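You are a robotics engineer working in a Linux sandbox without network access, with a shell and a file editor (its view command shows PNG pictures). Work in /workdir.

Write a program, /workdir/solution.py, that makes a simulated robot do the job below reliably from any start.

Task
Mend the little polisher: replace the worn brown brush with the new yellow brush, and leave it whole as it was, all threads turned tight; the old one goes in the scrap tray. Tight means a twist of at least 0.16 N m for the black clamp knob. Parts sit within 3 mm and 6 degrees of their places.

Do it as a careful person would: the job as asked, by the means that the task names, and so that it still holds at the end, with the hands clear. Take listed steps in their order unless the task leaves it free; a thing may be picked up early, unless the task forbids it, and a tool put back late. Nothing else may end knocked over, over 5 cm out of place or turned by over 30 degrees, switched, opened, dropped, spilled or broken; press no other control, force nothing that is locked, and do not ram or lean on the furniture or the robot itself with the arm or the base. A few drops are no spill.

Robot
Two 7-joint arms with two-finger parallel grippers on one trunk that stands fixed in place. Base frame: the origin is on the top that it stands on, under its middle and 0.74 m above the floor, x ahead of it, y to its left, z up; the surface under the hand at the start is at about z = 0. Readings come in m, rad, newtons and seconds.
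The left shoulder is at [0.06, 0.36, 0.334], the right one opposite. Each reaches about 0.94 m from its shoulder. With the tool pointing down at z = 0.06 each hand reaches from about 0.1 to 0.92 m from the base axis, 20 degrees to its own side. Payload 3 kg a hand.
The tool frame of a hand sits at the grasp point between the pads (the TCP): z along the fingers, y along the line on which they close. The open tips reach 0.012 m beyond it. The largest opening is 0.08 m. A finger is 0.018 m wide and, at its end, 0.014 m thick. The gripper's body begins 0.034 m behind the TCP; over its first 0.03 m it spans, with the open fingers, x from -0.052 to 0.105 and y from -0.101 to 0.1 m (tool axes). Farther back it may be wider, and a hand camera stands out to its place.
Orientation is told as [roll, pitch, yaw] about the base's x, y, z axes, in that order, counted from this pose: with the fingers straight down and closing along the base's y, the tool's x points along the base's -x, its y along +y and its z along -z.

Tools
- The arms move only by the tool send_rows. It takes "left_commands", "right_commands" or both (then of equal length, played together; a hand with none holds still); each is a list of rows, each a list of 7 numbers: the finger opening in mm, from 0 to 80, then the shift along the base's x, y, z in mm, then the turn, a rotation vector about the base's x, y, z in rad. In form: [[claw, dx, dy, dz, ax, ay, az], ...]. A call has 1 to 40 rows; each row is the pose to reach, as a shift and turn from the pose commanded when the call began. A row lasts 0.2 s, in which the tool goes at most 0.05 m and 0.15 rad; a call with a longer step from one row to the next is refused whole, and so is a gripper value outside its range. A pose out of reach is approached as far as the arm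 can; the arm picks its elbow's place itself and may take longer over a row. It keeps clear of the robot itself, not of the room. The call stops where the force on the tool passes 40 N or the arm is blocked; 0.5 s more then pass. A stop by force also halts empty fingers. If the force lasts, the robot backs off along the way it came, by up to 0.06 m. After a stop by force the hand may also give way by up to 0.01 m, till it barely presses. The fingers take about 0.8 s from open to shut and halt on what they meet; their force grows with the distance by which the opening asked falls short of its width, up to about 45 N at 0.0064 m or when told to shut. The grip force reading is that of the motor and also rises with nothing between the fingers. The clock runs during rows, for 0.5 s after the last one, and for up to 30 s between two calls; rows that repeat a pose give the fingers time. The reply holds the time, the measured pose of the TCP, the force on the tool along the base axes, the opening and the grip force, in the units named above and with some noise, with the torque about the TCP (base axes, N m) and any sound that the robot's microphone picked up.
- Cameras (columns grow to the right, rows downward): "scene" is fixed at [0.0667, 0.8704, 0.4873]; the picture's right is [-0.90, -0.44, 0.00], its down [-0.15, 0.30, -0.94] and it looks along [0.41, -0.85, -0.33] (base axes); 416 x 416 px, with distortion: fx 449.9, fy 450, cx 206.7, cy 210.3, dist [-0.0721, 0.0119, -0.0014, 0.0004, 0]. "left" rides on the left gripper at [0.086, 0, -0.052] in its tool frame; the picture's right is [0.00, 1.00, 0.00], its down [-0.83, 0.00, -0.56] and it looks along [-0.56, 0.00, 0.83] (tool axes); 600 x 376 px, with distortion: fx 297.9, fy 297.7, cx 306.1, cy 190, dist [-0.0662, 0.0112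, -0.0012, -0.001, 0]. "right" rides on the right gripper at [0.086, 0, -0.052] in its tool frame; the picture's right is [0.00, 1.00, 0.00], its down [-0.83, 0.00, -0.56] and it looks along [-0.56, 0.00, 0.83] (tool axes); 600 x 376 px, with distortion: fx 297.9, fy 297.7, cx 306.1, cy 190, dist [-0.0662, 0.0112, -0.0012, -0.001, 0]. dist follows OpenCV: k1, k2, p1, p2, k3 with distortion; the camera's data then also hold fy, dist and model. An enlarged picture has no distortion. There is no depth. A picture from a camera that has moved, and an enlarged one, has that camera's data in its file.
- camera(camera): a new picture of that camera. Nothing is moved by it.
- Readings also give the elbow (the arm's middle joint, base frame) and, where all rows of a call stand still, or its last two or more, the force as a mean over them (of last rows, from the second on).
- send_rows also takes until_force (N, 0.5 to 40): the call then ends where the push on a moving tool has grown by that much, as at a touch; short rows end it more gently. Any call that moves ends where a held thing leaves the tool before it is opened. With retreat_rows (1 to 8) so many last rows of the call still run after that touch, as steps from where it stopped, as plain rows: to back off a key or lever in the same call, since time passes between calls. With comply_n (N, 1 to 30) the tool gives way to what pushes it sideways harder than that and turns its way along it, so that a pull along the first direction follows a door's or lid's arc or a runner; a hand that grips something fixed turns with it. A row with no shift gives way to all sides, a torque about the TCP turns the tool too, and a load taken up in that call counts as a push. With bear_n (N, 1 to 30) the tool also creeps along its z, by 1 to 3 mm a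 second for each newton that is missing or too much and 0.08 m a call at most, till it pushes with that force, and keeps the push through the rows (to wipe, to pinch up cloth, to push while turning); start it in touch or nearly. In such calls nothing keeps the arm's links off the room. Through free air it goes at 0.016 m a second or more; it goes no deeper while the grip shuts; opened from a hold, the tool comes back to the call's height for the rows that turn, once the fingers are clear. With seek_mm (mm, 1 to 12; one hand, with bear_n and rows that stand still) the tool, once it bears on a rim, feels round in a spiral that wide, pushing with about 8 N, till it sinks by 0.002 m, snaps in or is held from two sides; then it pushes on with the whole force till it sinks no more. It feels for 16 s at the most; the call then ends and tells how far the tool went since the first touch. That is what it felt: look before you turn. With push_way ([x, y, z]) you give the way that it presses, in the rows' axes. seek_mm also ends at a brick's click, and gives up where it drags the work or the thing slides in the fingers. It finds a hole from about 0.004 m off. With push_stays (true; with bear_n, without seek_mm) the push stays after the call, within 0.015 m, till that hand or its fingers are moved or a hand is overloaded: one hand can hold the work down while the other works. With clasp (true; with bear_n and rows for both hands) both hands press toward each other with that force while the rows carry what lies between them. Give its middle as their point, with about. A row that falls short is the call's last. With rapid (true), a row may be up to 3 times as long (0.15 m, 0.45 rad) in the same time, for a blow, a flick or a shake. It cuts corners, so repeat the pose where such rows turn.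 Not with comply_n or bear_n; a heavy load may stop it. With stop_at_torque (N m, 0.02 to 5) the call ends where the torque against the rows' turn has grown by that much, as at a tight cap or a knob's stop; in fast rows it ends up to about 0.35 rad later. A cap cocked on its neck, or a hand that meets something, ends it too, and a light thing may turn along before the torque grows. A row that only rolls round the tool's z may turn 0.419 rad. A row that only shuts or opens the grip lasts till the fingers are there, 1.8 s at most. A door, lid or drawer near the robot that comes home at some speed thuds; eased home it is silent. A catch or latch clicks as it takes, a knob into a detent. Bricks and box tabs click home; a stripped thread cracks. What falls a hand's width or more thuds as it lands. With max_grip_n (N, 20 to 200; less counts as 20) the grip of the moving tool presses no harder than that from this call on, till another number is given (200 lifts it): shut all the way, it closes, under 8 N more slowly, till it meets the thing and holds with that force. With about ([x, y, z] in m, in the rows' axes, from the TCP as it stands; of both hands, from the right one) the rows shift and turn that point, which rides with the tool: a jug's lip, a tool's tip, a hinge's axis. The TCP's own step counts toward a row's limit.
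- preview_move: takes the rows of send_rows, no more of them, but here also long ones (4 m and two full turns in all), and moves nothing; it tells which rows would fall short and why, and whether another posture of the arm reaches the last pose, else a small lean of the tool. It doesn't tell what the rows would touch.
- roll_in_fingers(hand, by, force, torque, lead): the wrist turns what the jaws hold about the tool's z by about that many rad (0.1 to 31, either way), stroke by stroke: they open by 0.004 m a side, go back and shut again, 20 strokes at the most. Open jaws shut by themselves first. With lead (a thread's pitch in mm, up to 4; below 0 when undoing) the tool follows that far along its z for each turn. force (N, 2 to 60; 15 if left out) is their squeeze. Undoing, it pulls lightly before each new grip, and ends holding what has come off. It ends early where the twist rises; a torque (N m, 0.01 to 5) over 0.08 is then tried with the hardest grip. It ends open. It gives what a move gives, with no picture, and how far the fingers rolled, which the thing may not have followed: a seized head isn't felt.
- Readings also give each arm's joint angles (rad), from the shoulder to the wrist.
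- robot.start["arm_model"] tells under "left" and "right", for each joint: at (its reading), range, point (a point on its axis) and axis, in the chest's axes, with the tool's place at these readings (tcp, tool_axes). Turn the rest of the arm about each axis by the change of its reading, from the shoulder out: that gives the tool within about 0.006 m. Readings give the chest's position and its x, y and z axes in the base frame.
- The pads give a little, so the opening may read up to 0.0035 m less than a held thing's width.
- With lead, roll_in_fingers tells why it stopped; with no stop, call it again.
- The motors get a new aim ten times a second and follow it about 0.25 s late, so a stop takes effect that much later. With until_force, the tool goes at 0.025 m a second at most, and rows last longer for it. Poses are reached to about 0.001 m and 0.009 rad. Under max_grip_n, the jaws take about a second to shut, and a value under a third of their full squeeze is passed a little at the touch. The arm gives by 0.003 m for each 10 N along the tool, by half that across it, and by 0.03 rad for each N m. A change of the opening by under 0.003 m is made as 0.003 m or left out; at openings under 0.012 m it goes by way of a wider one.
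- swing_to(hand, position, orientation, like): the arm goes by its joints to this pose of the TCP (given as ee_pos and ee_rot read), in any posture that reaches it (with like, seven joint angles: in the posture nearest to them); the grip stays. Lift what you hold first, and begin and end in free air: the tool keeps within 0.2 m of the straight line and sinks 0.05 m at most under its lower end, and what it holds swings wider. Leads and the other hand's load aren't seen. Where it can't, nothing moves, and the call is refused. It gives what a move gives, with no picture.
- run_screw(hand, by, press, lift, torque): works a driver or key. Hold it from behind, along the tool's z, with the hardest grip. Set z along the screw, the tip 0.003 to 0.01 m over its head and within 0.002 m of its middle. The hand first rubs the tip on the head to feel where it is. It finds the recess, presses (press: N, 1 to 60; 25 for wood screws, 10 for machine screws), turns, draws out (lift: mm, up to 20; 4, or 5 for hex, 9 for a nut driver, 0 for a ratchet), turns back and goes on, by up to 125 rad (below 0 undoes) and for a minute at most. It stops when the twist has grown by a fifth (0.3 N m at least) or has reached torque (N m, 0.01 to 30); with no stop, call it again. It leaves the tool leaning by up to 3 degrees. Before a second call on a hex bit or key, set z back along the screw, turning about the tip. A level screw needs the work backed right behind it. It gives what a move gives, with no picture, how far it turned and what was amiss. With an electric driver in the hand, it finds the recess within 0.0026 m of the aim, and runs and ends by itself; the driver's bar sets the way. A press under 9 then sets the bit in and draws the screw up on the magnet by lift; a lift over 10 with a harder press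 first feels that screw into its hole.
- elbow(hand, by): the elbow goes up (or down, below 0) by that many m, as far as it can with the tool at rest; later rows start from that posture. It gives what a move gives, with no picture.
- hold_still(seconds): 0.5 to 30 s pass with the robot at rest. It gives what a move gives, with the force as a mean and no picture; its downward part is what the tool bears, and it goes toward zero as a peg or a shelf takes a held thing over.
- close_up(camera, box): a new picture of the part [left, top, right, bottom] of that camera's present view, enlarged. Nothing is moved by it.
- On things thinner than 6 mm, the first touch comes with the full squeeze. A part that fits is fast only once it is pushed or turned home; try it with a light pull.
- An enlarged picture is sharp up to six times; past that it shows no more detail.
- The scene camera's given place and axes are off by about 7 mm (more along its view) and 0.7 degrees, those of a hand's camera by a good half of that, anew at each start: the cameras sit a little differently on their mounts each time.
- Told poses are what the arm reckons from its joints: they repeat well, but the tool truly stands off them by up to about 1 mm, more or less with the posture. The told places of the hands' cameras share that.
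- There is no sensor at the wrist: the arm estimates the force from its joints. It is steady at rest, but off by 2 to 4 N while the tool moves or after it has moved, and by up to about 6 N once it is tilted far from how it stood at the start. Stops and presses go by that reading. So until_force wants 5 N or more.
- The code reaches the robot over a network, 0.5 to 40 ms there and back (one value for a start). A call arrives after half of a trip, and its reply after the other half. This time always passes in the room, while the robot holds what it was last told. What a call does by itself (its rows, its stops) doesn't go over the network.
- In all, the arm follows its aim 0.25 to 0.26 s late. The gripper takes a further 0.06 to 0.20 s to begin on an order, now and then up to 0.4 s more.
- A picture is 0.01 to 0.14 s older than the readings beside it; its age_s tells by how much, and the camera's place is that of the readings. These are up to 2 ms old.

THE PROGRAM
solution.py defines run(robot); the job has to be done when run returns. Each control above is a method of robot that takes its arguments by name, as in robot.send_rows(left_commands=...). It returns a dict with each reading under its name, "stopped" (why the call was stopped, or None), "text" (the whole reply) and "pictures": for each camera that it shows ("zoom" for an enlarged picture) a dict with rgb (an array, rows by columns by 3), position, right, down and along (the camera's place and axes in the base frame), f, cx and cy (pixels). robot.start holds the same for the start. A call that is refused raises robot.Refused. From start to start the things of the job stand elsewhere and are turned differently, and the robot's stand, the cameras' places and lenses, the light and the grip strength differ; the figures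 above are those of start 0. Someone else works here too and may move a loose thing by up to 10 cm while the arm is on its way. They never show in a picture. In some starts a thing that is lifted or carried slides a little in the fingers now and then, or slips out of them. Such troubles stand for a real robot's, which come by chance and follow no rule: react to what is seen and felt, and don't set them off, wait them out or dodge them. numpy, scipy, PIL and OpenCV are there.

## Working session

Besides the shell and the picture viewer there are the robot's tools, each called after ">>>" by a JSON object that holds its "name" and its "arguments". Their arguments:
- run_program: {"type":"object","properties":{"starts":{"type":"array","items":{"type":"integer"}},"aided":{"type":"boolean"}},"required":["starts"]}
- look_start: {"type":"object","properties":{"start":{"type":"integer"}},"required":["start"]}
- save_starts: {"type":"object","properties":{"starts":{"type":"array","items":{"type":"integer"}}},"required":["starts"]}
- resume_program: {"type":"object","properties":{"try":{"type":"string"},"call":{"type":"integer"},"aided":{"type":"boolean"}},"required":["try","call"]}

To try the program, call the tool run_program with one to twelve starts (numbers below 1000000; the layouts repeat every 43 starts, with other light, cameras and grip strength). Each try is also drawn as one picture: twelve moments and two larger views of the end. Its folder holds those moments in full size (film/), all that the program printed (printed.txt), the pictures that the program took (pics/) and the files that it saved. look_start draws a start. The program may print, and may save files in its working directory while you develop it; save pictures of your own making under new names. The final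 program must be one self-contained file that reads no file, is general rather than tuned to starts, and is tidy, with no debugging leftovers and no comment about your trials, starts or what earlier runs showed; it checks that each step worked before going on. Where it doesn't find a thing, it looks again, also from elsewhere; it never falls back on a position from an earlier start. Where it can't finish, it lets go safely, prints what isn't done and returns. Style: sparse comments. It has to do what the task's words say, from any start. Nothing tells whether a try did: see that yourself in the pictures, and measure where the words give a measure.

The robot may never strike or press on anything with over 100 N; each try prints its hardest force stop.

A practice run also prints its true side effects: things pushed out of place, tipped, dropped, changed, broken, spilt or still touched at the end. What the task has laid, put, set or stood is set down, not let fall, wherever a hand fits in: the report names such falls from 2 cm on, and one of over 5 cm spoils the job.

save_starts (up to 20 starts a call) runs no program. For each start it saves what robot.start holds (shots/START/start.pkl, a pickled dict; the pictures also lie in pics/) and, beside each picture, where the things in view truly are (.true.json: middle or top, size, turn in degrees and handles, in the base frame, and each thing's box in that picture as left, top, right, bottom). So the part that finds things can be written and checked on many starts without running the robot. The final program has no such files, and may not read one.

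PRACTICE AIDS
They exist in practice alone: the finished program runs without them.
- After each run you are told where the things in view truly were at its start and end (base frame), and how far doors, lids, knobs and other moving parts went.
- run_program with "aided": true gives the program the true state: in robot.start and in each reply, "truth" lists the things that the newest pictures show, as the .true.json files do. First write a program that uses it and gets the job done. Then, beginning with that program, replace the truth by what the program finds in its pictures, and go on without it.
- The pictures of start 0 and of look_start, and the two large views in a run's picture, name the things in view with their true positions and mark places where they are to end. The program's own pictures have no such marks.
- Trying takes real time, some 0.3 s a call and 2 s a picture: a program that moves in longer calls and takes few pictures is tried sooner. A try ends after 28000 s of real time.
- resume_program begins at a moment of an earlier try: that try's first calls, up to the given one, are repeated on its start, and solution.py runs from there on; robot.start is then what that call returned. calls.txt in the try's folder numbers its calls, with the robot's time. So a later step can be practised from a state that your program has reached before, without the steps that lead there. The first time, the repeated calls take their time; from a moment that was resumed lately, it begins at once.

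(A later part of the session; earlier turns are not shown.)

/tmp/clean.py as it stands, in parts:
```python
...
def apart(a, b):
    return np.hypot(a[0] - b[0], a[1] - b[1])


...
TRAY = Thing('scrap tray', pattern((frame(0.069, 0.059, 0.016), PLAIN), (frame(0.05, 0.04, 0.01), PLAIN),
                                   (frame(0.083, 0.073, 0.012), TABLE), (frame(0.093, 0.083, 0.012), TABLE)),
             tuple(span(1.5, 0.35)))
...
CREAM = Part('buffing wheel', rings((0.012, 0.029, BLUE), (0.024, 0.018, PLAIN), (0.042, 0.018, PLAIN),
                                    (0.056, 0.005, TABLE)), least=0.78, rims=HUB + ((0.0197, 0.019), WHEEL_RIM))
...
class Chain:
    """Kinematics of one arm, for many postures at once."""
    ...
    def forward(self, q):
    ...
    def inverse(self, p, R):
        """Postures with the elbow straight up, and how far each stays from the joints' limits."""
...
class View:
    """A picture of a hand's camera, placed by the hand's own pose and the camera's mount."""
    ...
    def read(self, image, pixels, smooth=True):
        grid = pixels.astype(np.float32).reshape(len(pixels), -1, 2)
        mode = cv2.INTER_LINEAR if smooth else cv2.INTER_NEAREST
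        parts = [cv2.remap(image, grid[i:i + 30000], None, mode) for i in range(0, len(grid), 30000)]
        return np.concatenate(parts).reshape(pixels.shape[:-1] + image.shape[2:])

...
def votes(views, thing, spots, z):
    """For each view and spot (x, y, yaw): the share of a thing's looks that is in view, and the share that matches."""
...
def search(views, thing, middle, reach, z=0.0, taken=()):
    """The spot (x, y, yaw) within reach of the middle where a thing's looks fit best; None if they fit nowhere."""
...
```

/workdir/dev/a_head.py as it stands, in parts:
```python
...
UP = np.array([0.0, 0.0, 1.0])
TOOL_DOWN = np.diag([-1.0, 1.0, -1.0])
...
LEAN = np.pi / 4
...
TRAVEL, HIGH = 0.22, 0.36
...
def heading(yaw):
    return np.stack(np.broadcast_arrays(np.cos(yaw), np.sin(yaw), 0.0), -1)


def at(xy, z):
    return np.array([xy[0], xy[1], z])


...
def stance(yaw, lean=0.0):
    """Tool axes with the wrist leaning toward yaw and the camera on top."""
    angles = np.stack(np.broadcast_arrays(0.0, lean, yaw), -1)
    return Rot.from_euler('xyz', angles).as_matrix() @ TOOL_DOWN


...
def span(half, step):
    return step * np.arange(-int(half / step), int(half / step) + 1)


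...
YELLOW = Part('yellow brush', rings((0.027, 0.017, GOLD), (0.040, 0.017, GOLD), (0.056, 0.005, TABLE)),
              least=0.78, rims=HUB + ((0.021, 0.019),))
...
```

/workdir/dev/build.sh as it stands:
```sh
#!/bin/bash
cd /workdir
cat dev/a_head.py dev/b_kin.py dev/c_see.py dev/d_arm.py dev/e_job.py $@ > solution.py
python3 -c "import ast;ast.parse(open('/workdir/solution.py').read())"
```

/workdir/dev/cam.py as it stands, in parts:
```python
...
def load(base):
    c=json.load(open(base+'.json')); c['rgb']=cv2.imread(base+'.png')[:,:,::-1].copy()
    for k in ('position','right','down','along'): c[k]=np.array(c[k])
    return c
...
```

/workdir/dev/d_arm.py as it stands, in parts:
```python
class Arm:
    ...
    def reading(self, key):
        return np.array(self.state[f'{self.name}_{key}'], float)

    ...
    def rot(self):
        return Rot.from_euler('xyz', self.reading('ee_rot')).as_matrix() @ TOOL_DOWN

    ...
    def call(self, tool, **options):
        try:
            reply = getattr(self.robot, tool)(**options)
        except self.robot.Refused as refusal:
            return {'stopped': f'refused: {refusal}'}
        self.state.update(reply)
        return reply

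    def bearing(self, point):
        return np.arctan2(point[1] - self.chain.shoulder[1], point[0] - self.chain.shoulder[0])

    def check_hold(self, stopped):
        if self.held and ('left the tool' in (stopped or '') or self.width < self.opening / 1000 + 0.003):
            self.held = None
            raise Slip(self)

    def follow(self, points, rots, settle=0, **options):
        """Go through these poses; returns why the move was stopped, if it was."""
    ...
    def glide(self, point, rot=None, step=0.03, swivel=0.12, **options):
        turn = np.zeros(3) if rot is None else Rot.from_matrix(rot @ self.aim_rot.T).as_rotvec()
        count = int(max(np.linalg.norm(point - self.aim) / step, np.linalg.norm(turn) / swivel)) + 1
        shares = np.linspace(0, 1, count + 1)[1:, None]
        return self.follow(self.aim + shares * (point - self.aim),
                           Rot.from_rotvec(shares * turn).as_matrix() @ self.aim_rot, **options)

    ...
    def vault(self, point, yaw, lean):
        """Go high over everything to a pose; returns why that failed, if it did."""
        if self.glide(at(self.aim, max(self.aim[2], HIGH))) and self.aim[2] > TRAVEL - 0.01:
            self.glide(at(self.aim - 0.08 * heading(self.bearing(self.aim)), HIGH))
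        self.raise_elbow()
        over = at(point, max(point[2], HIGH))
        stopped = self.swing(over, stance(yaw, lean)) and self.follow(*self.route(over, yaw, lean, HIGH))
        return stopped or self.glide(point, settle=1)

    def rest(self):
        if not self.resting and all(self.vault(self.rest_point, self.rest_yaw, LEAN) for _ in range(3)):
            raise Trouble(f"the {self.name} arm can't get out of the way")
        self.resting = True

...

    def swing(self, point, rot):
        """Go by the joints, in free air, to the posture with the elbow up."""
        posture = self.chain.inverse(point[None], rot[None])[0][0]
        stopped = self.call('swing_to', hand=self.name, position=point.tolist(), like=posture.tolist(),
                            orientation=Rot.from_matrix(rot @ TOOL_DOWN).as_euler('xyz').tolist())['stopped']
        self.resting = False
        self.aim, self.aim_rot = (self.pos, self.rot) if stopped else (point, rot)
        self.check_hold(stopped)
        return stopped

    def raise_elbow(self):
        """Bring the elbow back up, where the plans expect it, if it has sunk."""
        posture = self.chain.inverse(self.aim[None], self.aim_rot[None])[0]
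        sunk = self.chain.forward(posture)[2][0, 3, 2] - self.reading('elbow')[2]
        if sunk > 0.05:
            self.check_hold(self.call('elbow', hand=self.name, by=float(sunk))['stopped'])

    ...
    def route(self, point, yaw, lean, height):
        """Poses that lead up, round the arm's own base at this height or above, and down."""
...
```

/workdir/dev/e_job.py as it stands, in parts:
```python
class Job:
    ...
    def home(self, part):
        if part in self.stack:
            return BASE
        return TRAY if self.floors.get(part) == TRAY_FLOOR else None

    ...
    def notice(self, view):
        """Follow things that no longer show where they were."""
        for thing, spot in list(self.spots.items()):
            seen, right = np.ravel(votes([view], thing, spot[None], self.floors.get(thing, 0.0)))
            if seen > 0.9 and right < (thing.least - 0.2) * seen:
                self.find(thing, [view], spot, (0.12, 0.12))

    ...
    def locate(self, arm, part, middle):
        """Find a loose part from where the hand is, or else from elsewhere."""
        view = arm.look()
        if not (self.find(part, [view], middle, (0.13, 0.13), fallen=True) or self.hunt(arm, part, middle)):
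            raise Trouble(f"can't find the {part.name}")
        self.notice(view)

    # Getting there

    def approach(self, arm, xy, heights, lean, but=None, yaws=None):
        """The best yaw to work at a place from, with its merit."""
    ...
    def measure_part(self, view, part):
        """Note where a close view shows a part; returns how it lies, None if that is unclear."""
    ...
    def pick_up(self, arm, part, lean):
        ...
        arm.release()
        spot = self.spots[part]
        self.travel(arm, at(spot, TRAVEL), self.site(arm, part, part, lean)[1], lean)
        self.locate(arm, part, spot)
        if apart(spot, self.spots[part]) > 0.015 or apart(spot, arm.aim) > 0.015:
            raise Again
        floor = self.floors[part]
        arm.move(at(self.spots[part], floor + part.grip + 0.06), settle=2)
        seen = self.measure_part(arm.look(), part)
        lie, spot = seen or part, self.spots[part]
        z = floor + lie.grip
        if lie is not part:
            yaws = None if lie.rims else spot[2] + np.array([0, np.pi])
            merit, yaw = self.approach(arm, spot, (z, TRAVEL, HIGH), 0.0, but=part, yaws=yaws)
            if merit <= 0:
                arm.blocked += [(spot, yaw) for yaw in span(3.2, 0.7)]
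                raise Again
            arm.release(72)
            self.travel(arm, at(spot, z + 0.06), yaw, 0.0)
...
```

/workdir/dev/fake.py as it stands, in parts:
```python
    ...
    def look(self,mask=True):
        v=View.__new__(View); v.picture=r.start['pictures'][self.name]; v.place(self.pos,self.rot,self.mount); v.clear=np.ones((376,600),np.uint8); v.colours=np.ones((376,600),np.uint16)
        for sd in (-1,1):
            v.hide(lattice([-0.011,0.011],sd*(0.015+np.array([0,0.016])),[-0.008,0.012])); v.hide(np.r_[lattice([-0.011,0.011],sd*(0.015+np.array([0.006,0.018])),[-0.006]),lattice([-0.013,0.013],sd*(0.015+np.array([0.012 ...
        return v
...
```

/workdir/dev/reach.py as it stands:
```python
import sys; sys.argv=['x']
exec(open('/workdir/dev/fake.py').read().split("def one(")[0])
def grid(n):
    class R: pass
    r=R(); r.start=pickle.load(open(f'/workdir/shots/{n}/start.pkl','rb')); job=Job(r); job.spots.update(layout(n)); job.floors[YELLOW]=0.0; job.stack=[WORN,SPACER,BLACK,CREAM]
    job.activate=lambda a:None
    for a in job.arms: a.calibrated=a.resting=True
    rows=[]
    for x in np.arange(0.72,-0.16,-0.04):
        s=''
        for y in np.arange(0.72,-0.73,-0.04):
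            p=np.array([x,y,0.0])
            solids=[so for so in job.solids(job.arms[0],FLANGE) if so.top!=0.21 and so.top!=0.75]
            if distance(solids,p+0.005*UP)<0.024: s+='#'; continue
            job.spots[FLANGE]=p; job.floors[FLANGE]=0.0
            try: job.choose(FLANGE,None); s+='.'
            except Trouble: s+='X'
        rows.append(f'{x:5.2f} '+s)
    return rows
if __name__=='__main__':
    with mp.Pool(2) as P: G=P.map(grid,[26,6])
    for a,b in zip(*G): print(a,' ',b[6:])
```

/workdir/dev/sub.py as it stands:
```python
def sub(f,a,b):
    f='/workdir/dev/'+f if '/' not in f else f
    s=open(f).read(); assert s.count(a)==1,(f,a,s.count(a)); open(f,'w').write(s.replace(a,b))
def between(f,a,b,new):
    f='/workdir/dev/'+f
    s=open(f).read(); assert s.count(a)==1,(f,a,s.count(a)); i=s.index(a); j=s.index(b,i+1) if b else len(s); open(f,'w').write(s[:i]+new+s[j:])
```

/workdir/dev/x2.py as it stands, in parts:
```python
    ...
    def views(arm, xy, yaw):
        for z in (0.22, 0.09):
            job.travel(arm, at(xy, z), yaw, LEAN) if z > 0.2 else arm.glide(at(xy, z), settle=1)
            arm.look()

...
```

```bash
cd /workdir; python3 - <<'E'
exec(open('dev/sub.py').read())
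sub('d_arm.py','''        stopped = self.swing(over, stance(yaw, lean)) and self.follow(*self.route(over, yaw, lean, HIGH))
        return stopped or self.glide(point, settle=1)
''','''        stopped = self.swing(over, stance(yaw, lean))
        if stopped:
            self.unwind()
            stopped = self.swing(over, stance(yaw, lean)) and self.follow(*self.route(over, yaw, lean, HIGH))
        return stopped or self.glide(point, settle=1)
''')
between('d_arm.py','    def swing(self, point, rot):','    def raise_elbow','''    def posture(self, point, rot):
        return self.chain.inverse(point[None], rot[None])[0][0]

    def swing(self, point, rot, posture=None):
        """Go by the joints, in free air, to this posture or else the one with the elbow up."""
        posture = self.posture(point, rot) if posture is None else posture
        stopped = self.call('swing_to', hand=self.name, position=point.tolist(), like=posture.tolist(),
                            orientation=Rot.from_matrix(rot @ TOOL_DOWN).as_euler('xyz').tolist())['stopped']
        self.resting = False
        self.aim, self.aim_rot = (self.pos, self.rot) if stopped else (point, rot)
        self.check_hold(stopped)
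        return stopped

    def unwind(self):
        """Turn a twisted upper arm back step by step, with the hand where it is."""
        for share in (1 / 3, 1 / 2, 1):
            now = self.reading('joint angles')
            if abs(now[2]) > 0.5:
                self.swing(self.aim, self.aim_rot, now + share * (self.posture(self.aim, self.aim_rot) - now))

''')
sub('d_arm.py','''        posture = self.chain.inverse(self.aim[None], self.aim_rot[None])[0]
        sunk = self.chain.forward(posture)[2][0, 3, 2] - self.reading('elbow')[2]''','''        sunk = self.chain.forward(self.posture(self.aim, self.aim_rot)[None])[2][0, 3, 2] - self.reading('elbow')[2]''')
E
cat > dev/x10.py <<'E'


def run(robot):
    import pickle
    now = dict(robot.start)
    robot.start = pickle.load(open('/workdir/shots/8606/start.pkl', 'rb'))
    job = Job(robot)
    arm = job.arms[1]
    arm.state.update({k: v for k, v in now.items() if k != 'arm_model'})
    arm.aim, arm.aim_rot, arm.opening = arm.pos, arm.rot, 21
    arm.held, arm.level = YELLOW, LEAN
    sw = arm.swing
    def swing(*a):
        out = sw(*a)
        print('swing', out, arm.state['time_s'], np.round(arm.pos, 3), np.round(arm.reading('joint angles'), 2), arm.reading('elbow'))
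        return out
    arm.swing = swing
    print(np.round(arm.pos, 3), np.round(arm.reading('joint angles'), 2))
    arm.rest()
    print(np.round(arm.pos, 3), np.round(arm.reading('joint angles'), 2))
    arm.unwind()
    print(arm.swing(np.array([0.3, -0.4, 0.36]), stance(0, LEAN)))
E
dev/build.sh dev/x10.py
```

```text
(no output)
```

>>> {"name": "resume_program", "arguments": {"try": "041_start8606", "call": 225}}

```text
start 8606: the program ran to its end; ended at 406 s after 13 calls; force stops 1, the hardest at 44 N; side effects: sp mud is still touched; picture: runs/043_start8606/film.png
truly, at the start (base frame, m): little polisher middle [0.224, -0.098, 0.085], turned -89.0 degrees; new yellow brush middle [0.196, -0.321, 0.015], turned 80.0 degrees; black shine brush middle [0.224, -0.098, 0.102], turned -89.0 degrees; cream buffing wheel middle [0.224, -0.098, 0.131], turned -89.0 degrees; steel flange middle [0.224, -0.098, 0.152], turned -89.0 degrees; black clamp knob middle [0.224, -0.098, 0.169], turned -89.0 degrees; scrap tray top [0.26, 0.135, 0.004], turned -90.0 degrees; polisher leaflet middle [0.519, -0.207, 0.133], turned -100.0 degrees
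truly, at the end (base frame, m): little polisher middle [0.224, -0.098, 0.085], turned -89.0 degrees; new yellow brush middle [0.128, -0.604, 0.404], turned 2.0 degrees; brass spacer middle [0.125, 0.2, 0.006], turned 179.0 degrees; black shine brush middle [0.45, 0.228, 0.015], turned 166.0 degrees; cream buffing wheel middle [0.3, 0.325, 0.015], turned -112.0 degrees; steel flange middle [0.4, 0.1, 0.007], turned -61.0 degrees; black clamp knob middle [0.376, -0.025, 0.01], turned -115.0 degrees; worn brown brush middle [0.258, 0.139, 0.019], turned -158.0 degrees; scrap tray top [0.26, 0.135, 0.004], turned -90.0 degrees
[ 0.235 -0.085  0.222] [-0.68  0.25  1.7   2.4  -0.17  1.52  0.2 ]
swing refused: it found no way there; nothing moved 397.5 [ 0.234 -0.085  0.36 ] [-0.92  0.48  2.06  2.2  -0.2   1.92  0.35] [ 0.1851 -0.4039  0.6319]
swing refused: it found no way there; nothing moved 397.5 [ 0.234 -0.085  0.36 ] [-0.92  0.48  2.06  2.2  -0.2   1.92  0.35] [ 0.1851 -0.4039  0.6319]
swing refused: it found no way there; nothing moved 397.5 [ 0.234 -0.085  0.36 ] [-0.92  0.48  2.06  2.2  -0.2   1.92  0.35] [ 0.1851 -0.4039  0.6319]
swing refused: it found no way there; nothing moved 397.5 [ 0.234 -0.085  0.36 ] [-0.92  0.48  2.06  2.2  -0.2   1.92  0.35] [ 0.1851 -0.4039  0.6319]
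swing refused: it found no way there; nothing moved 397.5 [ 0.234 -0.085  0.36 ] [-0.92  0.48  2.06  2.2  -0.2   1.92  0.35] [ 0.1851 -0.4039  0.6319]
[ 0.125 -0.592  0.42 ] [-2.83  1.42  2.14  2.26 -0.28  2.3   1.27]
swing refused: it found no way there; nothing moved 405.7 [ 0.125 -0.592  0.42 ] [-2.83  1.42  2.14  2.26 -0.28  2.3   1.27] [-0.2091 -0.5209  0.4258]
swing refused: it found no way there; nothing moved 405.7 [ 0.125 -0.592  0.42 ] [-2.83  1.42  2.14  2.26 -0.28  2.3   1.27] [-0.2091 -0.5209  0.4258]
swing refused: it found no way there; nothing moved 405.7 [ 0.125 -0.592  0.42 ] [-2.83  1.42  2.14  2.26 -0.28  2.3   1.27] [-0.2091 -0.5209  0.4258]
swing refused: it found no way there; nothing moved 405.7 [ 0.125 -0.592  0.42 ] [-2.83  1.42  2.14  2.26 -0.28  2.3   1.27] [-0.2091 -0.5209  0.4258]
refused: it found no way there; nothing moved
```

```bash
cd /workdir; cat > dev/x10.py <<'E'


def run(robot):
    import pickle
    now = dict(robot.start)
    robot.start = pickle.load(open('/workdir/shots/8606/start.pkl', 'rb'))
    job = Job(robot)
    arm = job.arms[1]
    arm.state.update({k: v for k, v in now.items() if k != 'arm_model'})
    arm.aim, arm.aim_rot, arm.opening = arm.pos, arm.rot, 21
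    arm.held, arm.level = YELLOW, LEAN
    def show(tag, out):
        print(tag, out, arm.state['time_s'], np.round(arm.pos, 3), np.round(arm.reading('joint angles'), 2), arm.reading('elbow'))
    show('up', arm.glide(at(arm.aim, HIGH), settle=1))
    q = arm.reading('joint angles')
    plan = arm.posture(arm.aim, arm.aim_rot)
    print('plan', np.round(plan, 2), arm.chain.low, arm.chain.high)
    show('same', arm.swing(arm.aim + 0.01 * UP, arm.aim_rot, q))
    show('tenth', arm.swing(arm.aim + 0.01 * UP, arm.aim_rot, q + 0.1 * (plan - q)))
    show('elbow', arm.call('elbow', hand='right', by=0.05)['text'][:200])
    show('plan', arm.swing(arm.aim, arm.aim_rot))
    ori = Rot.from_matrix(stance(arm.rest_yaw, LEAN) @ TOOL_DOWN).as_euler('xyz').tolist()
    show('free', arm.call('swing_to', hand='right', position=arm.rest_point.tolist(), orientation=ori)['stopped'])
    arm.aim, arm.aim_rot = arm.pos, arm.rot
    show('plan', arm.swing(arm.aim, arm.aim_rot))
E
dev/build.sh dev/x10.py
```

```text
(no output)
```

>>> {"name": "resume_program", "arguments": {"try": "041_start8606", "call": 225}}

```text
start 8606: the program ran to its end; ended at 404 s after 7 calls; force stops 1, the hardest at 44 N; side effects: sp mud is still touched; picture: runs/044_start8606/film.png
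truly, at the start (base frame, m): little polisher middle [0.224, -0.098, 0.085], turned -89.0 degrees; new yellow brush middle [0.196, -0.321, 0.015], turned 80.0 degrees; black shine brush middle [0.224, -0.098, 0.102], turned -89.0 degrees; cream buffing wheel middle [0.224, -0.098, 0.131], turned -89.0 degrees; steel flange middle [0.224, -0.098, 0.152], turned -89.0 degrees; black clamp knob middle [0.224, -0.098, 0.169], turned -89.0 degrees; scrap tray top [0.26, 0.135, 0.004], turned -90.0 degrees; polisher leaflet middle [0.519, -0.207, 0.133], turned -100.0 degrees
truly, at the end (base frame, m): little polisher middle [0.224, -0.098, 0.085], turned -89.0 degrees; new yellow brush middle [0.127, -0.605, 0.404], turned 2.0 degrees; brass spacer middle [0.125, 0.2, 0.006], turned 179.0 degrees; black shine brush middle [0.45, 0.228, 0.015], turned 166.0 degrees; cream buffing wheel middle [0.3, 0.325, 0.015], turned -112.0 degrees; steel flange middle [0.4, 0.1, 0.007], turned -61.0 degrees; black clamp knob middle [0.376, -0.025, 0.01], turned -115.0 degrees; worn brown brush middle [0.258, 0.139, 0.019], turned -158.0 degrees; scrap tray top [0.26, 0.135, 0.004], turned -90.0 degrees
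up None 397.7 [ 0.235 -0.085  0.361] [-0.92  0.48  2.06  2.2  -0.2   1.92  0.35] [ 0.1861 -0.4049  0.6319]
plan [ 1.01 -0.2   0.    2.21 -0.    1.87  0.  ] [-2.86234 -1.72788 -2.86234  0.10472 -2.86234 -0.57596 -3.64774] [2.86234 1.72788 2.86234 3.03687 2.86234 3.12414 2.07694]
same None 398.5 [ 0.235 -0.084  0.37 ] [-0.89  0.51  2.05  2.18 -0.21  1.94  0.38] [ 0.1921 -0.408   0.6289]
tenth None 399.3 [ 0.235 -0.085  0.38 ] [-0.87  0.55  2.05  2.16 -0.22  1.97  0.42] [ 0.2009 -0.4129  0.6238]
elbow time_s: 401.0
left_ee_pos: [0.1241, 0.5916, 0.42]
left_ee_rot: [0.002, 0.787, 1.302]
left_wrist_force: [-0.7, -2.4, -1.0]
left_moment: [0.21, -0.36, 0.12]
left_width: 0.0548
left_grasp_force: 0.2
left 401.0 [ 0.235 -0.085  0.38 ] [-1.67  0.24  2.71  2.17 -0.05  1.92  0.09] [ 0.094  -0.3661  0.6589]
plan refused: it found no way there; nothing moved 401.0 [ 0.235 -0.085  0.38 ] [-1.67  0.24  2.71  2.17 -0.05  1.92  0.09] [ 0.094  -0.3661  0.6589]
free None 403.9 [ 0.124 -0.592  0.42 ] [-2.85  1.39  2.13  2.26 -0.28  2.29  1.24] [-0.21   -0.5139  0.4348]
plan refused: it found no way there; nothing moved 403.9 [ 0.124 -0.592  0.42 ] [-2.85  1.39  2.13  2.26 -0.28  2.29  1.24] [-0.21   -0.5139  0.4348]
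```

```bash
cd /workdir; python3 - <<'E'
exec(open('dev/sub.py').read())
between('d_arm.py','    def posture(self, point, rot):','    def raise_elbow','''    def swing(self, point, rot):
        """Go by the joints, in free air, to the posture with the elbow up."""
        posture = self.chain.inverse(point[None], rot[None])[0][0]
        stopped = self.call('swing_to', hand=self.name, position=point.tolist(), like=posture.tolist(),
                            orientation=Rot.from_matrix(rot @ TOOL_DOWN).as_euler('xyz').tolist())['stopped']
        self.resting = False
        self.aim, self.aim_rot = (self.pos, self.rot) if stopped else (point, rot)
        self.check_hold(stopped)
        return stopped

    def unwind(self):
        """Turn a twisted upper arm back; the hand dips on the way, so it sets out from higher up."""
        point, rot = self.aim, self.aim_rot
        if abs(self.reading('joint angles')[2]) > 1:
            self.glide(point + 0.16 * UP)
            self.swing(point, rot)

''')
sub('d_arm.py','''        sunk = self.chain.forward(self.posture(self.aim, self.aim_rot)[None])[2][0, 3, 2] - self.reading('elbow')[2]''','''        posture = self.chain.inverse(self.aim[None], self.aim_rot[None])[0]
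        sunk = self.chain.forward(posture)[2][0, 3, 2] - self.reading('elbow')[2]''')
E
cat > dev/x10.py <<'E'


def run(robot):
    import pickle
    now = dict(robot.start)
    robot.start = pickle.load(open('/workdir/shots/8606/start.pkl', 'rb'))
    job = Job(robot)
    arm = job.arms[1]
    arm.state.update({k: v for k, v in now.items() if k != 'arm_model'})
    arm.aim, arm.aim_rot, arm.opening = arm.pos, arm.rot, 21
    arm.held, arm.level = YELLOW, LEAN
    sw = arm.swing
    def swing(*a):
        print('  from', np.round(arm.pos, 3), np.round(arm.reading('joint angles'), 2))
        out = sw(*a)
        print('swing', out, arm.state['time_s'], np.round(arm.pos, 3), np.round(arm.reading('joint angles'), 2), arm.reading('elbow'))
        return out
    arm.swing = swing
    arm.rest()
    print(np.round(arm.pos, 3), np.round(arm.reading('joint angles'), 2))
    arm.unwind()
    print(arm.swing(np.array([0.3, -0.4, 0.36]), stance(0, LEAN)))
E
dev/build.sh dev/x10.py
```

```text
(no output)
```

>>> {"name": "resume_program", "arguments": {"try": "041_start8606", "call": 225}}

```text
start 8606: the program ran to its end; ended at 409 s after 11 calls; force stops 1, the hardest at 44 N; side effects: sp mud is still touched; picture: runs/045_start8606/film.png
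truly, at the start (base frame, m): little polisher middle [0.224, -0.098, 0.085], turned -89.0 degrees; new yellow brush middle [0.196, -0.321, 0.015], turned 80.0 degrees; black shine brush middle [0.224, -0.098, 0.102], turned -89.0 degrees; cream buffing wheel middle [0.224, -0.098, 0.131], turned -89.0 degrees; steel flange middle [0.224, -0.098, 0.152], turned -89.0 degrees; black clamp knob middle [0.224, -0.098, 0.169], turned -89.0 degrees; scrap tray top [0.26, 0.135, 0.004], turned -90.0 degrees; polisher leaflet middle [0.519, -0.207, 0.133], turned -100.0 degrees
truly, at the end (base frame, m): little polisher middle [0.224, -0.098, 0.085], turned -89.0 degrees; new yellow brush middle [0.127, -0.603, 0.564], turned 3.0 degrees; brass spacer middle [0.125, 0.2, 0.006], turned 179.0 degrees; black shine brush middle [0.45, 0.228, 0.015], turned 166.0 degrees; cream buffing wheel middle [0.3, 0.325, 0.015], turned -112.0 degrees; steel flange middle [0.4, 0.1, 0.007], turned -61.0 degrees; black clamp knob middle [0.376, -0.025, 0.01], turned -115.0 degrees; worn brown brush middle [0.258, 0.139, 0.019], turned -158.0 degrees; scrap tray top [0.26, 0.135, 0.004], turned -90.0 degrees
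  from [ 0.235 -0.085  0.361] [-0.92  0.48  2.06  2.2  -0.2   1.92  0.36]
swing refused: it found no way there; nothing moved 397.5 [ 0.235 -0.085  0.361] [-0.92  0.48  2.06  2.2  -0.2   1.92  0.36] [ 0.1861 -0.4049  0.6319]
  from [ 0.235 -0.085  0.521] [-0.9   0.46  2.16  1.8  -0.12  2.31  0.4 ]
swing refused: it found no way there; nothing moved 399.3 [ 0.235 -0.085  0.521] [-0.9   0.46  2.16  1.8  -0.12  2.31  0.4 ] [ 0.1761 -0.395   0.6369]
  from [ 0.235 -0.085  0.521] [-0.9   0.46  2.16  1.8  -0.12  2.31  0.4 ]
swing refused: it found no way there; nothing moved 399.3 [ 0.235 -0.085  0.521] [-0.9   0.46  2.16  1.8  -0.12  2.31  0.4 ] [ 0.1761 -0.395   0.6369]
[ 0.124 -0.592  0.42 ] [-2.84  1.39  2.14  2.26 -0.28  2.29  1.24]
  from [ 0.124 -0.59   0.58 ] [-2.65  1.23  2.31  1.84  0.01  2.48  1.48]
swing refused: it found no way there; nothing moved 409.1 [ 0.124 -0.59   0.58 ] [-2.65  1.23  2.31  1.84  0.01  2.48  1.48] [-0.157  -0.5462  0.4921]
  from [ 0.124 -0.59   0.58 ] [-2.65  1.23  2.31  1.84  0.01  2.48  1.48]
swing refused: it found no way there; nothing moved 409.1 [ 0.124 -0.59   0.58 ] [-2.65  1.23  2.31  1.84  0.01  2.48  1.48] [-0.157  -0.5462  0.4921]
refused: it found no way there; nothing moved
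```

```bash
cd /workdir; dev/build.sh; cp solution.py /tmp/clean.py; cat > /tmp/p.py <<'E'
import pickle
exec(open('/tmp/clean.py').read())
s=pickle.load(open('/workdir/shots/8606/start.pkl','rb'))
c=Chain(s['arm_model']['right'],np.array(s['chest position']))
np.set_printoptions(precision=3,suppress=True,linewidth=200)
def line(q0,q1):
    Q=q0+np.linspace(0,1,9)[:,None]*(q1-q0)
    p,R,pts,_=c.forward(Q)
    for a,b,e in zip(p,R,pts): print(a,b[:,2],e[3])
    print()
q0=np.array([-0.9,0.46,2.16,1.8,-0.12,2.31,0.4]); line(q0,np.array([1.01,-0.2,0,2.21,0,1.87,0]))
q0=np.array([-0.92,0.48,2.06,2.2,-0.2,1.92,0.36]); r=c.inverse(np.array([[0.124,-0.591,0.42]]),stance(-1.3,LEAN)[None])[0][0]; print(r); line(q0,r)
line(np.array([-2.65,1.23,2.31,1.84,0.01,2.48,1.48]),r)
E
python3 /tmp/p.py; python3 - <<'E'
import glob,re,numpy as np
for d in sorted(glob.glob('/workdir/runs/03[3]_start*')+glob.glob('/workdir/runs/041_start*')):
    Q=open(d+'/q.txt').read().split('\n'); prev={}
    for l in Q:
        m=re.search(r'#(\d+) (\S+) (\w+) (.*) q \[(.*?)\] elbow .* off (\S+)',l)
        if not m: continue
        q=np.array(m[5].split(),float)
        if m[2]=='swing' and m[3] in prev and abs(prev[m[3]][0][2])>1.8: print(d[-9:],m[3],prev[m[3]][1],prev[m[3]][0],'->',m[4],q)
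        prev[m[3]]=q,m[4]
E
```

```text
[ 0.237 -0.087  0.52 ] [-0.357 -0.572 -0.739] [ 0.175 -0.395  0.638]
[ 0.234 -0.06   0.46 ] [-0.382 -0.658 -0.649] [ 0.181 -0.355  0.637]
[ 0.228 -0.048  0.409] [-0.386 -0.719 -0.578] [ 0.174 -0.321  0.638]
[ 0.223 -0.046  0.372] [-0.38  -0.754 -0.536] [ 0.157 -0.296  0.639]
[ 0.222 -0.05   0.349] [-0.369 -0.764 -0.529] [ 0.135 -0.283  0.642]
[ 0.224 -0.058  0.34 ] [-0.356 -0.752 -0.555] [ 0.111 -0.282  0.647]
[ 0.227 -0.066  0.343] [-0.345 -0.715 -0.608] [ 0.09  -0.293  0.652]
[ 0.231 -0.075  0.351] [-0.343 -0.653 -0.675] [ 0.074 -0.315  0.657]
[ 0.233 -0.084  0.359] [-0.358 -0.57  -0.74 ] [ 0.069 -0.345  0.66 ]

[-1.3   -0.466  0.     2.312  0.     2.081  0.   ]
[ 0.234 -0.086  0.361] [-0.362 -0.573 -0.736] [ 0.185 -0.405  0.632]
[ 0.294 -0.148  0.318] [-0.56  -0.562 -0.609] [ 0.179 -0.392  0.636]
[ 0.334 -0.228  0.294] [-0.736 -0.45  -0.506] [ 0.171 -0.383  0.64 ]
[ 0.351 -0.318  0.289] [-0.858 -0.257 -0.445] [ 0.159 -0.376  0.645]
[ 0.343 -0.405  0.301] [-0.901 -0.016 -0.434] [ 0.143 -0.369  0.65 ]
[ 0.311 -0.482  0.325] [-0.85   0.235 -0.472] [ 0.122 -0.359  0.655]
[ 0.26  -0.541  0.357] [-0.704  0.455 -0.546] [ 0.097 -0.344  0.658]
[ 0.196 -0.578  0.391] [-0.475  0.611 -0.633] [ 0.07  -0.323  0.658]
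[ 0.124 -0.591  0.42 ] [-0.189  0.681 -0.707] [ 0.042 -0.294  0.653]

[ 0.122 -0.591  0.581] [-0.189  0.678 -0.71 ] [-0.158 -0.546  0.492]
[ 0.215 -0.596  0.51 ] [-0.428  0.728 -0.536] [-0.092 -0.572  0.53 ]
[ 0.264 -0.588  0.433] [-0.567  0.742 -0.358] [-0.028 -0.576  0.562]
[ 0.275 -0.581  0.37 ] [-0.615  0.755 -0.227] [ 0.028 -0.56   0.59 ]
[ 0.258 -0.584  0.334] [-0.596  0.782 -0.181] [ 0.071 -0.527  0.615]
[ 0.229 -0.593  0.33 ] [-0.541  0.809 -0.232] [ 0.096 -0.478  0.636]
[ 0.195 -0.6    0.351] [-0.46   0.809 -0.364] [ 0.101 -0.419  0.653]
[ 0.161 -0.6    0.386] [-0.348  0.766 -0.54 ] [ 0.083 -0.355  0.66 ]
[ 0.124 -0.591  0.42 ] [-0.189  0.681 -0.707] [ 0.042 -0.294  0.653]

_start202 left [0.26 0.14 0.36] yaw -0.85 [-1.33  0.43  2.26  2.27 -0.14  1.93  0.27] -> [0.12 0.59 0.42] yaw 1.30 [-1.32 -0.47  0.02  2.31  0.    2.08 -0.01]
_start313 right [0.1  0.18 0.36] yaw -0.61 [-0.75  0.31  2.14  2.33  0.68  0.76  1.53] -> [ 0.12 -0.59  0.42] yaw -1.30 [-1.32 -0.47  0.02  2.31  0.    2.08 -0.01]
_start316 left [0.33 0.   0.36] yaw -2.43 [-0.66  0.44  2.02  2.22 -1.    1.72 -0.76] -> [0.12 0.59 0.42] yaw 1.30 [-1.33 -0.46  0.03  2.31  0.    2.08 -0.01]
_start317 left [0.26 0.14 0.36] yaw -0.84 [-1.32  0.43  2.26  2.27 -0.14  1.93  0.28] -> [0.12 0.59 0.42] yaw 1.30 [-1.32 -0.47  0.02  2.31  0.    2.08 -0.01]
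_start318 left [ 0.22 -0.12  0.36] yaw 1.96 [-1.15  0.21  2.44  2.17 -0.15  1.13 -2.96] -> [0.12 0.59 0.42] yaw 1.30 [-1.34 -0.46  0.03  2.31  0.    2.08 -0.02]
_start319 left [0.26 0.09 0.36] yaw -1.99 [-0.83  0.57  2.23  2.33 -0.72  1.97 -0.33] -> [0.12 0.59 0.42] yaw 1.30 [-1.34 -0.46  0.03  2.31  0.    2.08 -0.01]
_start320 right [ 0.27 -0.07  0.36] yaw 0.93 [-0.81  0.35  1.86  2.08 -0.16  1.94  0.27] -> [ 0.12 -0.59  0.42] yaw -1.30 [-1.33 -0.47  0.02  2.31  0.    2.08 -0.01]
_start322 right [ 0.18 -0.08  0.36] yaw 1.18 [-0.98  0.39  2.25  2.25 -0.14  1.92  0.26] -> [ 0.12 -0.59  0.42] yaw -1.30 [-1.33 -0.46  0.02  2.31  0.    2.08 -0.01]
start4301 right [ 0.2  -0.17  0.36] yaw 0.91 [-1.89  0.48  2.84  2.45 -0.05  1.93  0.12] -> [ 0.12 -0.59  0.42] yaw -1.30 [-1.32 -0.46  0.02  2.31  0.    2.08 -0.01]
start4308 left [ 0.2  -0.13  0.36] yaw 0.51 [-0.85  0.34  1.99  2.26  0.56  1.02  1.36] -> [0.12 0.59 0.42] yaw 1.30 [-1.33 -0.47  0.03  2.31  0.    2.08 -0.02]
start4308 left [ 0.2  -0.13  0.36] yaw 1.80 [-0.99  0.21  2.33  2.15 -0.17  1.13 -3.06] -> [0.12 0.59 0.42] yaw 1.30 [-1.33 -0.46  0.03  2.31  0.    2.08 -0.01]
start8606 left [ 0.22 -0.1   0.36] yaw 2.04 [-1.23  0.25  2.5   2.22 -0.17  1.14 -2.88] -> [0.12 0.59 0.42] yaw 1.31 [-1.32 -0.47  0.01  2.31  0.    2.08 -0.  ]
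start8610 left [ 0.32 -0.2   0.36] yaw -0.36 [-1.27 -0.28  2.32  1.74  0.22  1.22  0.64] -> [0.12 0.59 0.42] yaw 1.30 [-1.34 -0.47  0.04  2.31  0.    2.08 -0.02]
start8642 right [ 0.22 -0.08  0.36] yaw 1.04 [-1.18  0.28  2.29  2.19 -0.09  1.92  0.17] -> [ 0.12 -0.59  0.42] yaw -1.30 [-1.33 -0.47  0.02  2.31  0.    2.08 -0.01]
```

```bash
cd /workdir; python3 - <<'E'
exec(open('dev/sub.py').read())
between('d_arm.py','    def unwind(self):','    def raise_elbow','''    def unwind(self):
        """Turn a twisted upper arm back where it stands upright, so that the hand keeps still meanwhile."""
        if abs(self.reading('joint angles')[2]) > 1:
            points = self.aim + span(0.15, 0.01)[:, None] * heading(self.bearing(self.aim))
            postures = self.chain.inverse(points, np.tile(self.aim_rot, (len(points), 1, 1)))[0]
            self.glide(points[np.abs(postures[:, 1]).argmin()])
            self.check_hold(self.call('elbow', hand=self.name, by=0.2)['stopped'])
            self.swing(self.aim, self.aim_rot)

''')
E
dev/build.sh dev/x10.py
```

```text
(no output)
```

>>> {"name": "resume_program", "arguments": {"try": "041_start8606", "call": 225}}

```text
start 8606: the program crashed; ended at 408 s after 8 calls; force stops 1, the hardest at 44 N; side effects: none; picture: runs/046_start8606/film.png
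truly, at the start (base frame, m): little polisher middle [0.224, -0.098, 0.085], turned -89.0 degrees; new yellow brush middle [0.196, -0.321, 0.015], turned 80.0 degrees; black shine brush middle [0.224, -0.098, 0.102], turned -89.0 degrees; cream buffing wheel middle [0.224, -0.098, 0.131], turned -89.0 degrees; steel flange middle [0.224, -0.098, 0.152], turned -89.0 degrees; black clamp knob middle [0.224, -0.098, 0.169], turned -89.0 degrees; scrap tray top [0.26, 0.135, 0.004], turned -90.0 degrees; polisher leaflet middle [0.519, -0.207, 0.133], turned -100.0 degrees
truly, at the end (base frame, m): little polisher middle [0.224, -0.098, 0.085], turned -89.0 degrees; new yellow brush middle [0.165, -0.628, 0.015], turned 8.0 degrees; brass spacer middle [0.125, 0.2, 0.006], turned 179.0 degrees; black shine brush middle [0.45, 0.228, 0.015], turned 166.0 degrees; cream buffing wheel middle [0.3, 0.325, 0.015], turned -112.0 degrees; steel flange middle [0.4, 0.1, 0.007], turned -61.0 degrees; black clamp knob middle [0.376, -0.025, 0.01], turned -115.0 degrees; worn brown brush middle [0.258, 0.139, 0.019], turned -158.0 degrees; scrap tray top [0.26, 0.135, 0.004], turned -90.0 degrees
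  from [ 0.234 -0.085  0.36 ] [-0.92  0.48  2.06  2.2  -0.2   1.92  0.35]
swing refused: it found no way there; nothing moved 397.5 [ 0.234 -0.085  0.36 ] [-0.92  0.48  2.06  2.2  -0.2   1.92  0.35] [ 0.1851 -0.4039  0.6329]
  from [ 0.273 -0.025  0.36 ] [-0.47  0.12  1.52  1.97 -0.07  1.9   0.1 ]
swing None 402.7 [ 0.272 -0.026  0.36 ] [ 0.18  0.01  0.83  1.97 -0.    1.9   0.01] [ 0.107  -0.2901  0.6499]
  from [ 0.272 -0.026  0.36 ] [ 0.18  0.01  0.83  1.97 -0.    1.9   0.01]
swing None 405.9 [ 0.123 -0.591  0.42 ] [-1.32 -0.46  0.02  2.31  0.    2.08 -0.01] [ 0.045  -0.2939  0.6538]
[ 0.124 -0.592  0.42 ] [-1.32 -0.46  0.02  2.31  0.    2.08 -0.01]
  from [ 0.124 -0.592  0.42 ] [-1.32 -0.46  0.02  2.31  0.    2.08 -0.01]
Traceback (most recent call last):
  File "solution.py", line 1395, in run
    print(arm.swing(np.array([0.3, -0.4, 0.36]), stance(0, LEAN)))
          ~~~~~~~~~^^^^^^^^^^^^^^^^^^^^^^^^^^^^^^^^^^^^^^^^^^^^^^
  File "solution.py", line 1388, in swing
    out = sw(*a)
  File "solution.py", line 675, in swing
    self.check_hold(stopped)
    ~~~~~~~~~~~~~~~^^^^^^^^^
  File "solution.py", line 570, in check_hold
    raise Slip(self)
<run_path>.Slip: <<run_path>.Arm object at 0x7f641a1b6210>
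```

```bash
cd /workdir; python3 - <<'E'
exec(open('dev/sub.py').read())
sub('e_job.py',"""            if seen > 0.9 and right < (thing.least - 0.2) * seen:""","""            if seen > 0.9 and right < (thing.least - 0.2) * seen and self.home(thing) is not TRAY:""")
E
dev/build.sh; cp solution.py /tmp/clean.py; cat > /tmp/p.py <<'E'
import pickle
exec(open('/tmp/clean.py').read())
V=pickle.load(open('/workdir/runs/041_start8626/views.pkl','rb'))
w=[w for w in V if w['no']==53][0]
v=View(w['picture'],w['pos'],w['rot'],w['mount'])
print(search([v],CREAM,(0.3745,0.1488),(0.13,0.13)), w['truth']['cream buffing wheel']['centre'])
print(votes([v],CREAM,np.array([[0.3745,0.1488,0]]),0.0), votes([v],CREAM,np.array([[0.432,0.126,0]]),0.0))
cv2.imwrite('/tmp/m.png',w['picture']['rgb'][...,::-1])
E
python3 /tmp/p.py; sed -i 's/so.top!=0.21 and so.top!=0.75/so.top not in (0.75,) and so.half_y<0.9/' dev/reach.py; python3 dev/reach.py
```

```text
[0.42764457 0.12648986 0.        ] [0.432, 0.126, 0.015]
(array([[0.96875]]), array([[0.28125]])) (array([[0.796875]]), array([[0.609375]]))
 0.72 XXXXXXXXXXXXXXX############XXXXXXXXXX   XXXXXXXXXXXXXXXXXX#############XXXXXX
 0.68 XXXXXXXXXXXXXXX############XXXXXXXXXX   XXXXXXXXXXXXXXXXXX#############XXXXXX
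 0.64 XXXXXXXXXXXXXXX############XXXXXXXXXX   XXXXXXXXXXXXXXXXXX############XXXXXXX
 0.60 XXXXXXXXXXXXXXX############XXXXXXXXXX   XXXXXXXXXXXXXXXXXX############XXXXXXX
 0.56 ..............X############X..X......   .................X############X......
 0.52 ..............#############..........   .................X############.......
 0.48 ...............############..........   .................#############.......
 0.44 .....................#####...........   .................############X.......
 0.40 .................#####...............   ......................#######........
 0.36 .................#####...###.........   ...........................##........
 0.32 .................#####...###.........   .............#####...................
 0.28 ...........#####.#####...###.........   .............###########.............
 0.24 ...........#####.#####...............   .............###########.###.........
 0.20 ...........#####.....................   .............###########.###.........
 0.16 ........XXX#####..........XXX........   ........XXX.......######.###X........
 0.12 .......X###XX............X###X.......   .......X###X...........X.X###X.......
 0.08 ......#######....###....#######......   ......#######....###XX..#######......
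 0.04 ......#######....###....#######......   ......#######....###....#######......
-0.00 ......#######...X###X...#######......   ......#######...X###X...#######......
-0.04 ......#######....###....#######......   ......#######....###....#######......
-0.08 ......#######....###....#######......   ......#######....###....#######......
-0.12 .........X.................X.........   .........X.................X.........
```

View /tmp/m.png

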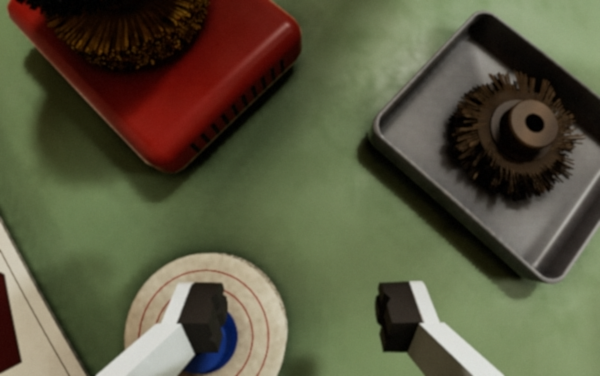

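```bash
cd /workdir; python3 - <<'E'
exec(open('dev/sub.py').read())
sub('e_job.py',"""        seen = self.measure_part(arm.look(), part)
        lie, spot = seen or part, self.spots[part]
""","""        view = arm.look()
        seen = self.measure_part(view, part)
        if not seen:
            self.notice(view)
        lie, spot = seen or part, self.spots[part]
        if apart(spot, arm.aim) > 0.025:
            raise Again
""")
E
dev/build.sh; cp solution.py /tmp/clean.py; time python3 dev/fake.py "[0]" 2>&1 | tail -8; awk 'length>120' solution.py; wc -l solution.py; python3 -m pyflakes solution.py 2>&1 | head
```

```text
30 0 ok | relay spacer [0.3 0. ] lean 0.4 1
{'rows': 40417, 'rest': 105, 'ok': 43, 'swing': 46}
1378 solution.py
python3.13: No module named pyflakes
real	1m57.265s
user	3m48.162s
sys	0m0.686s
```

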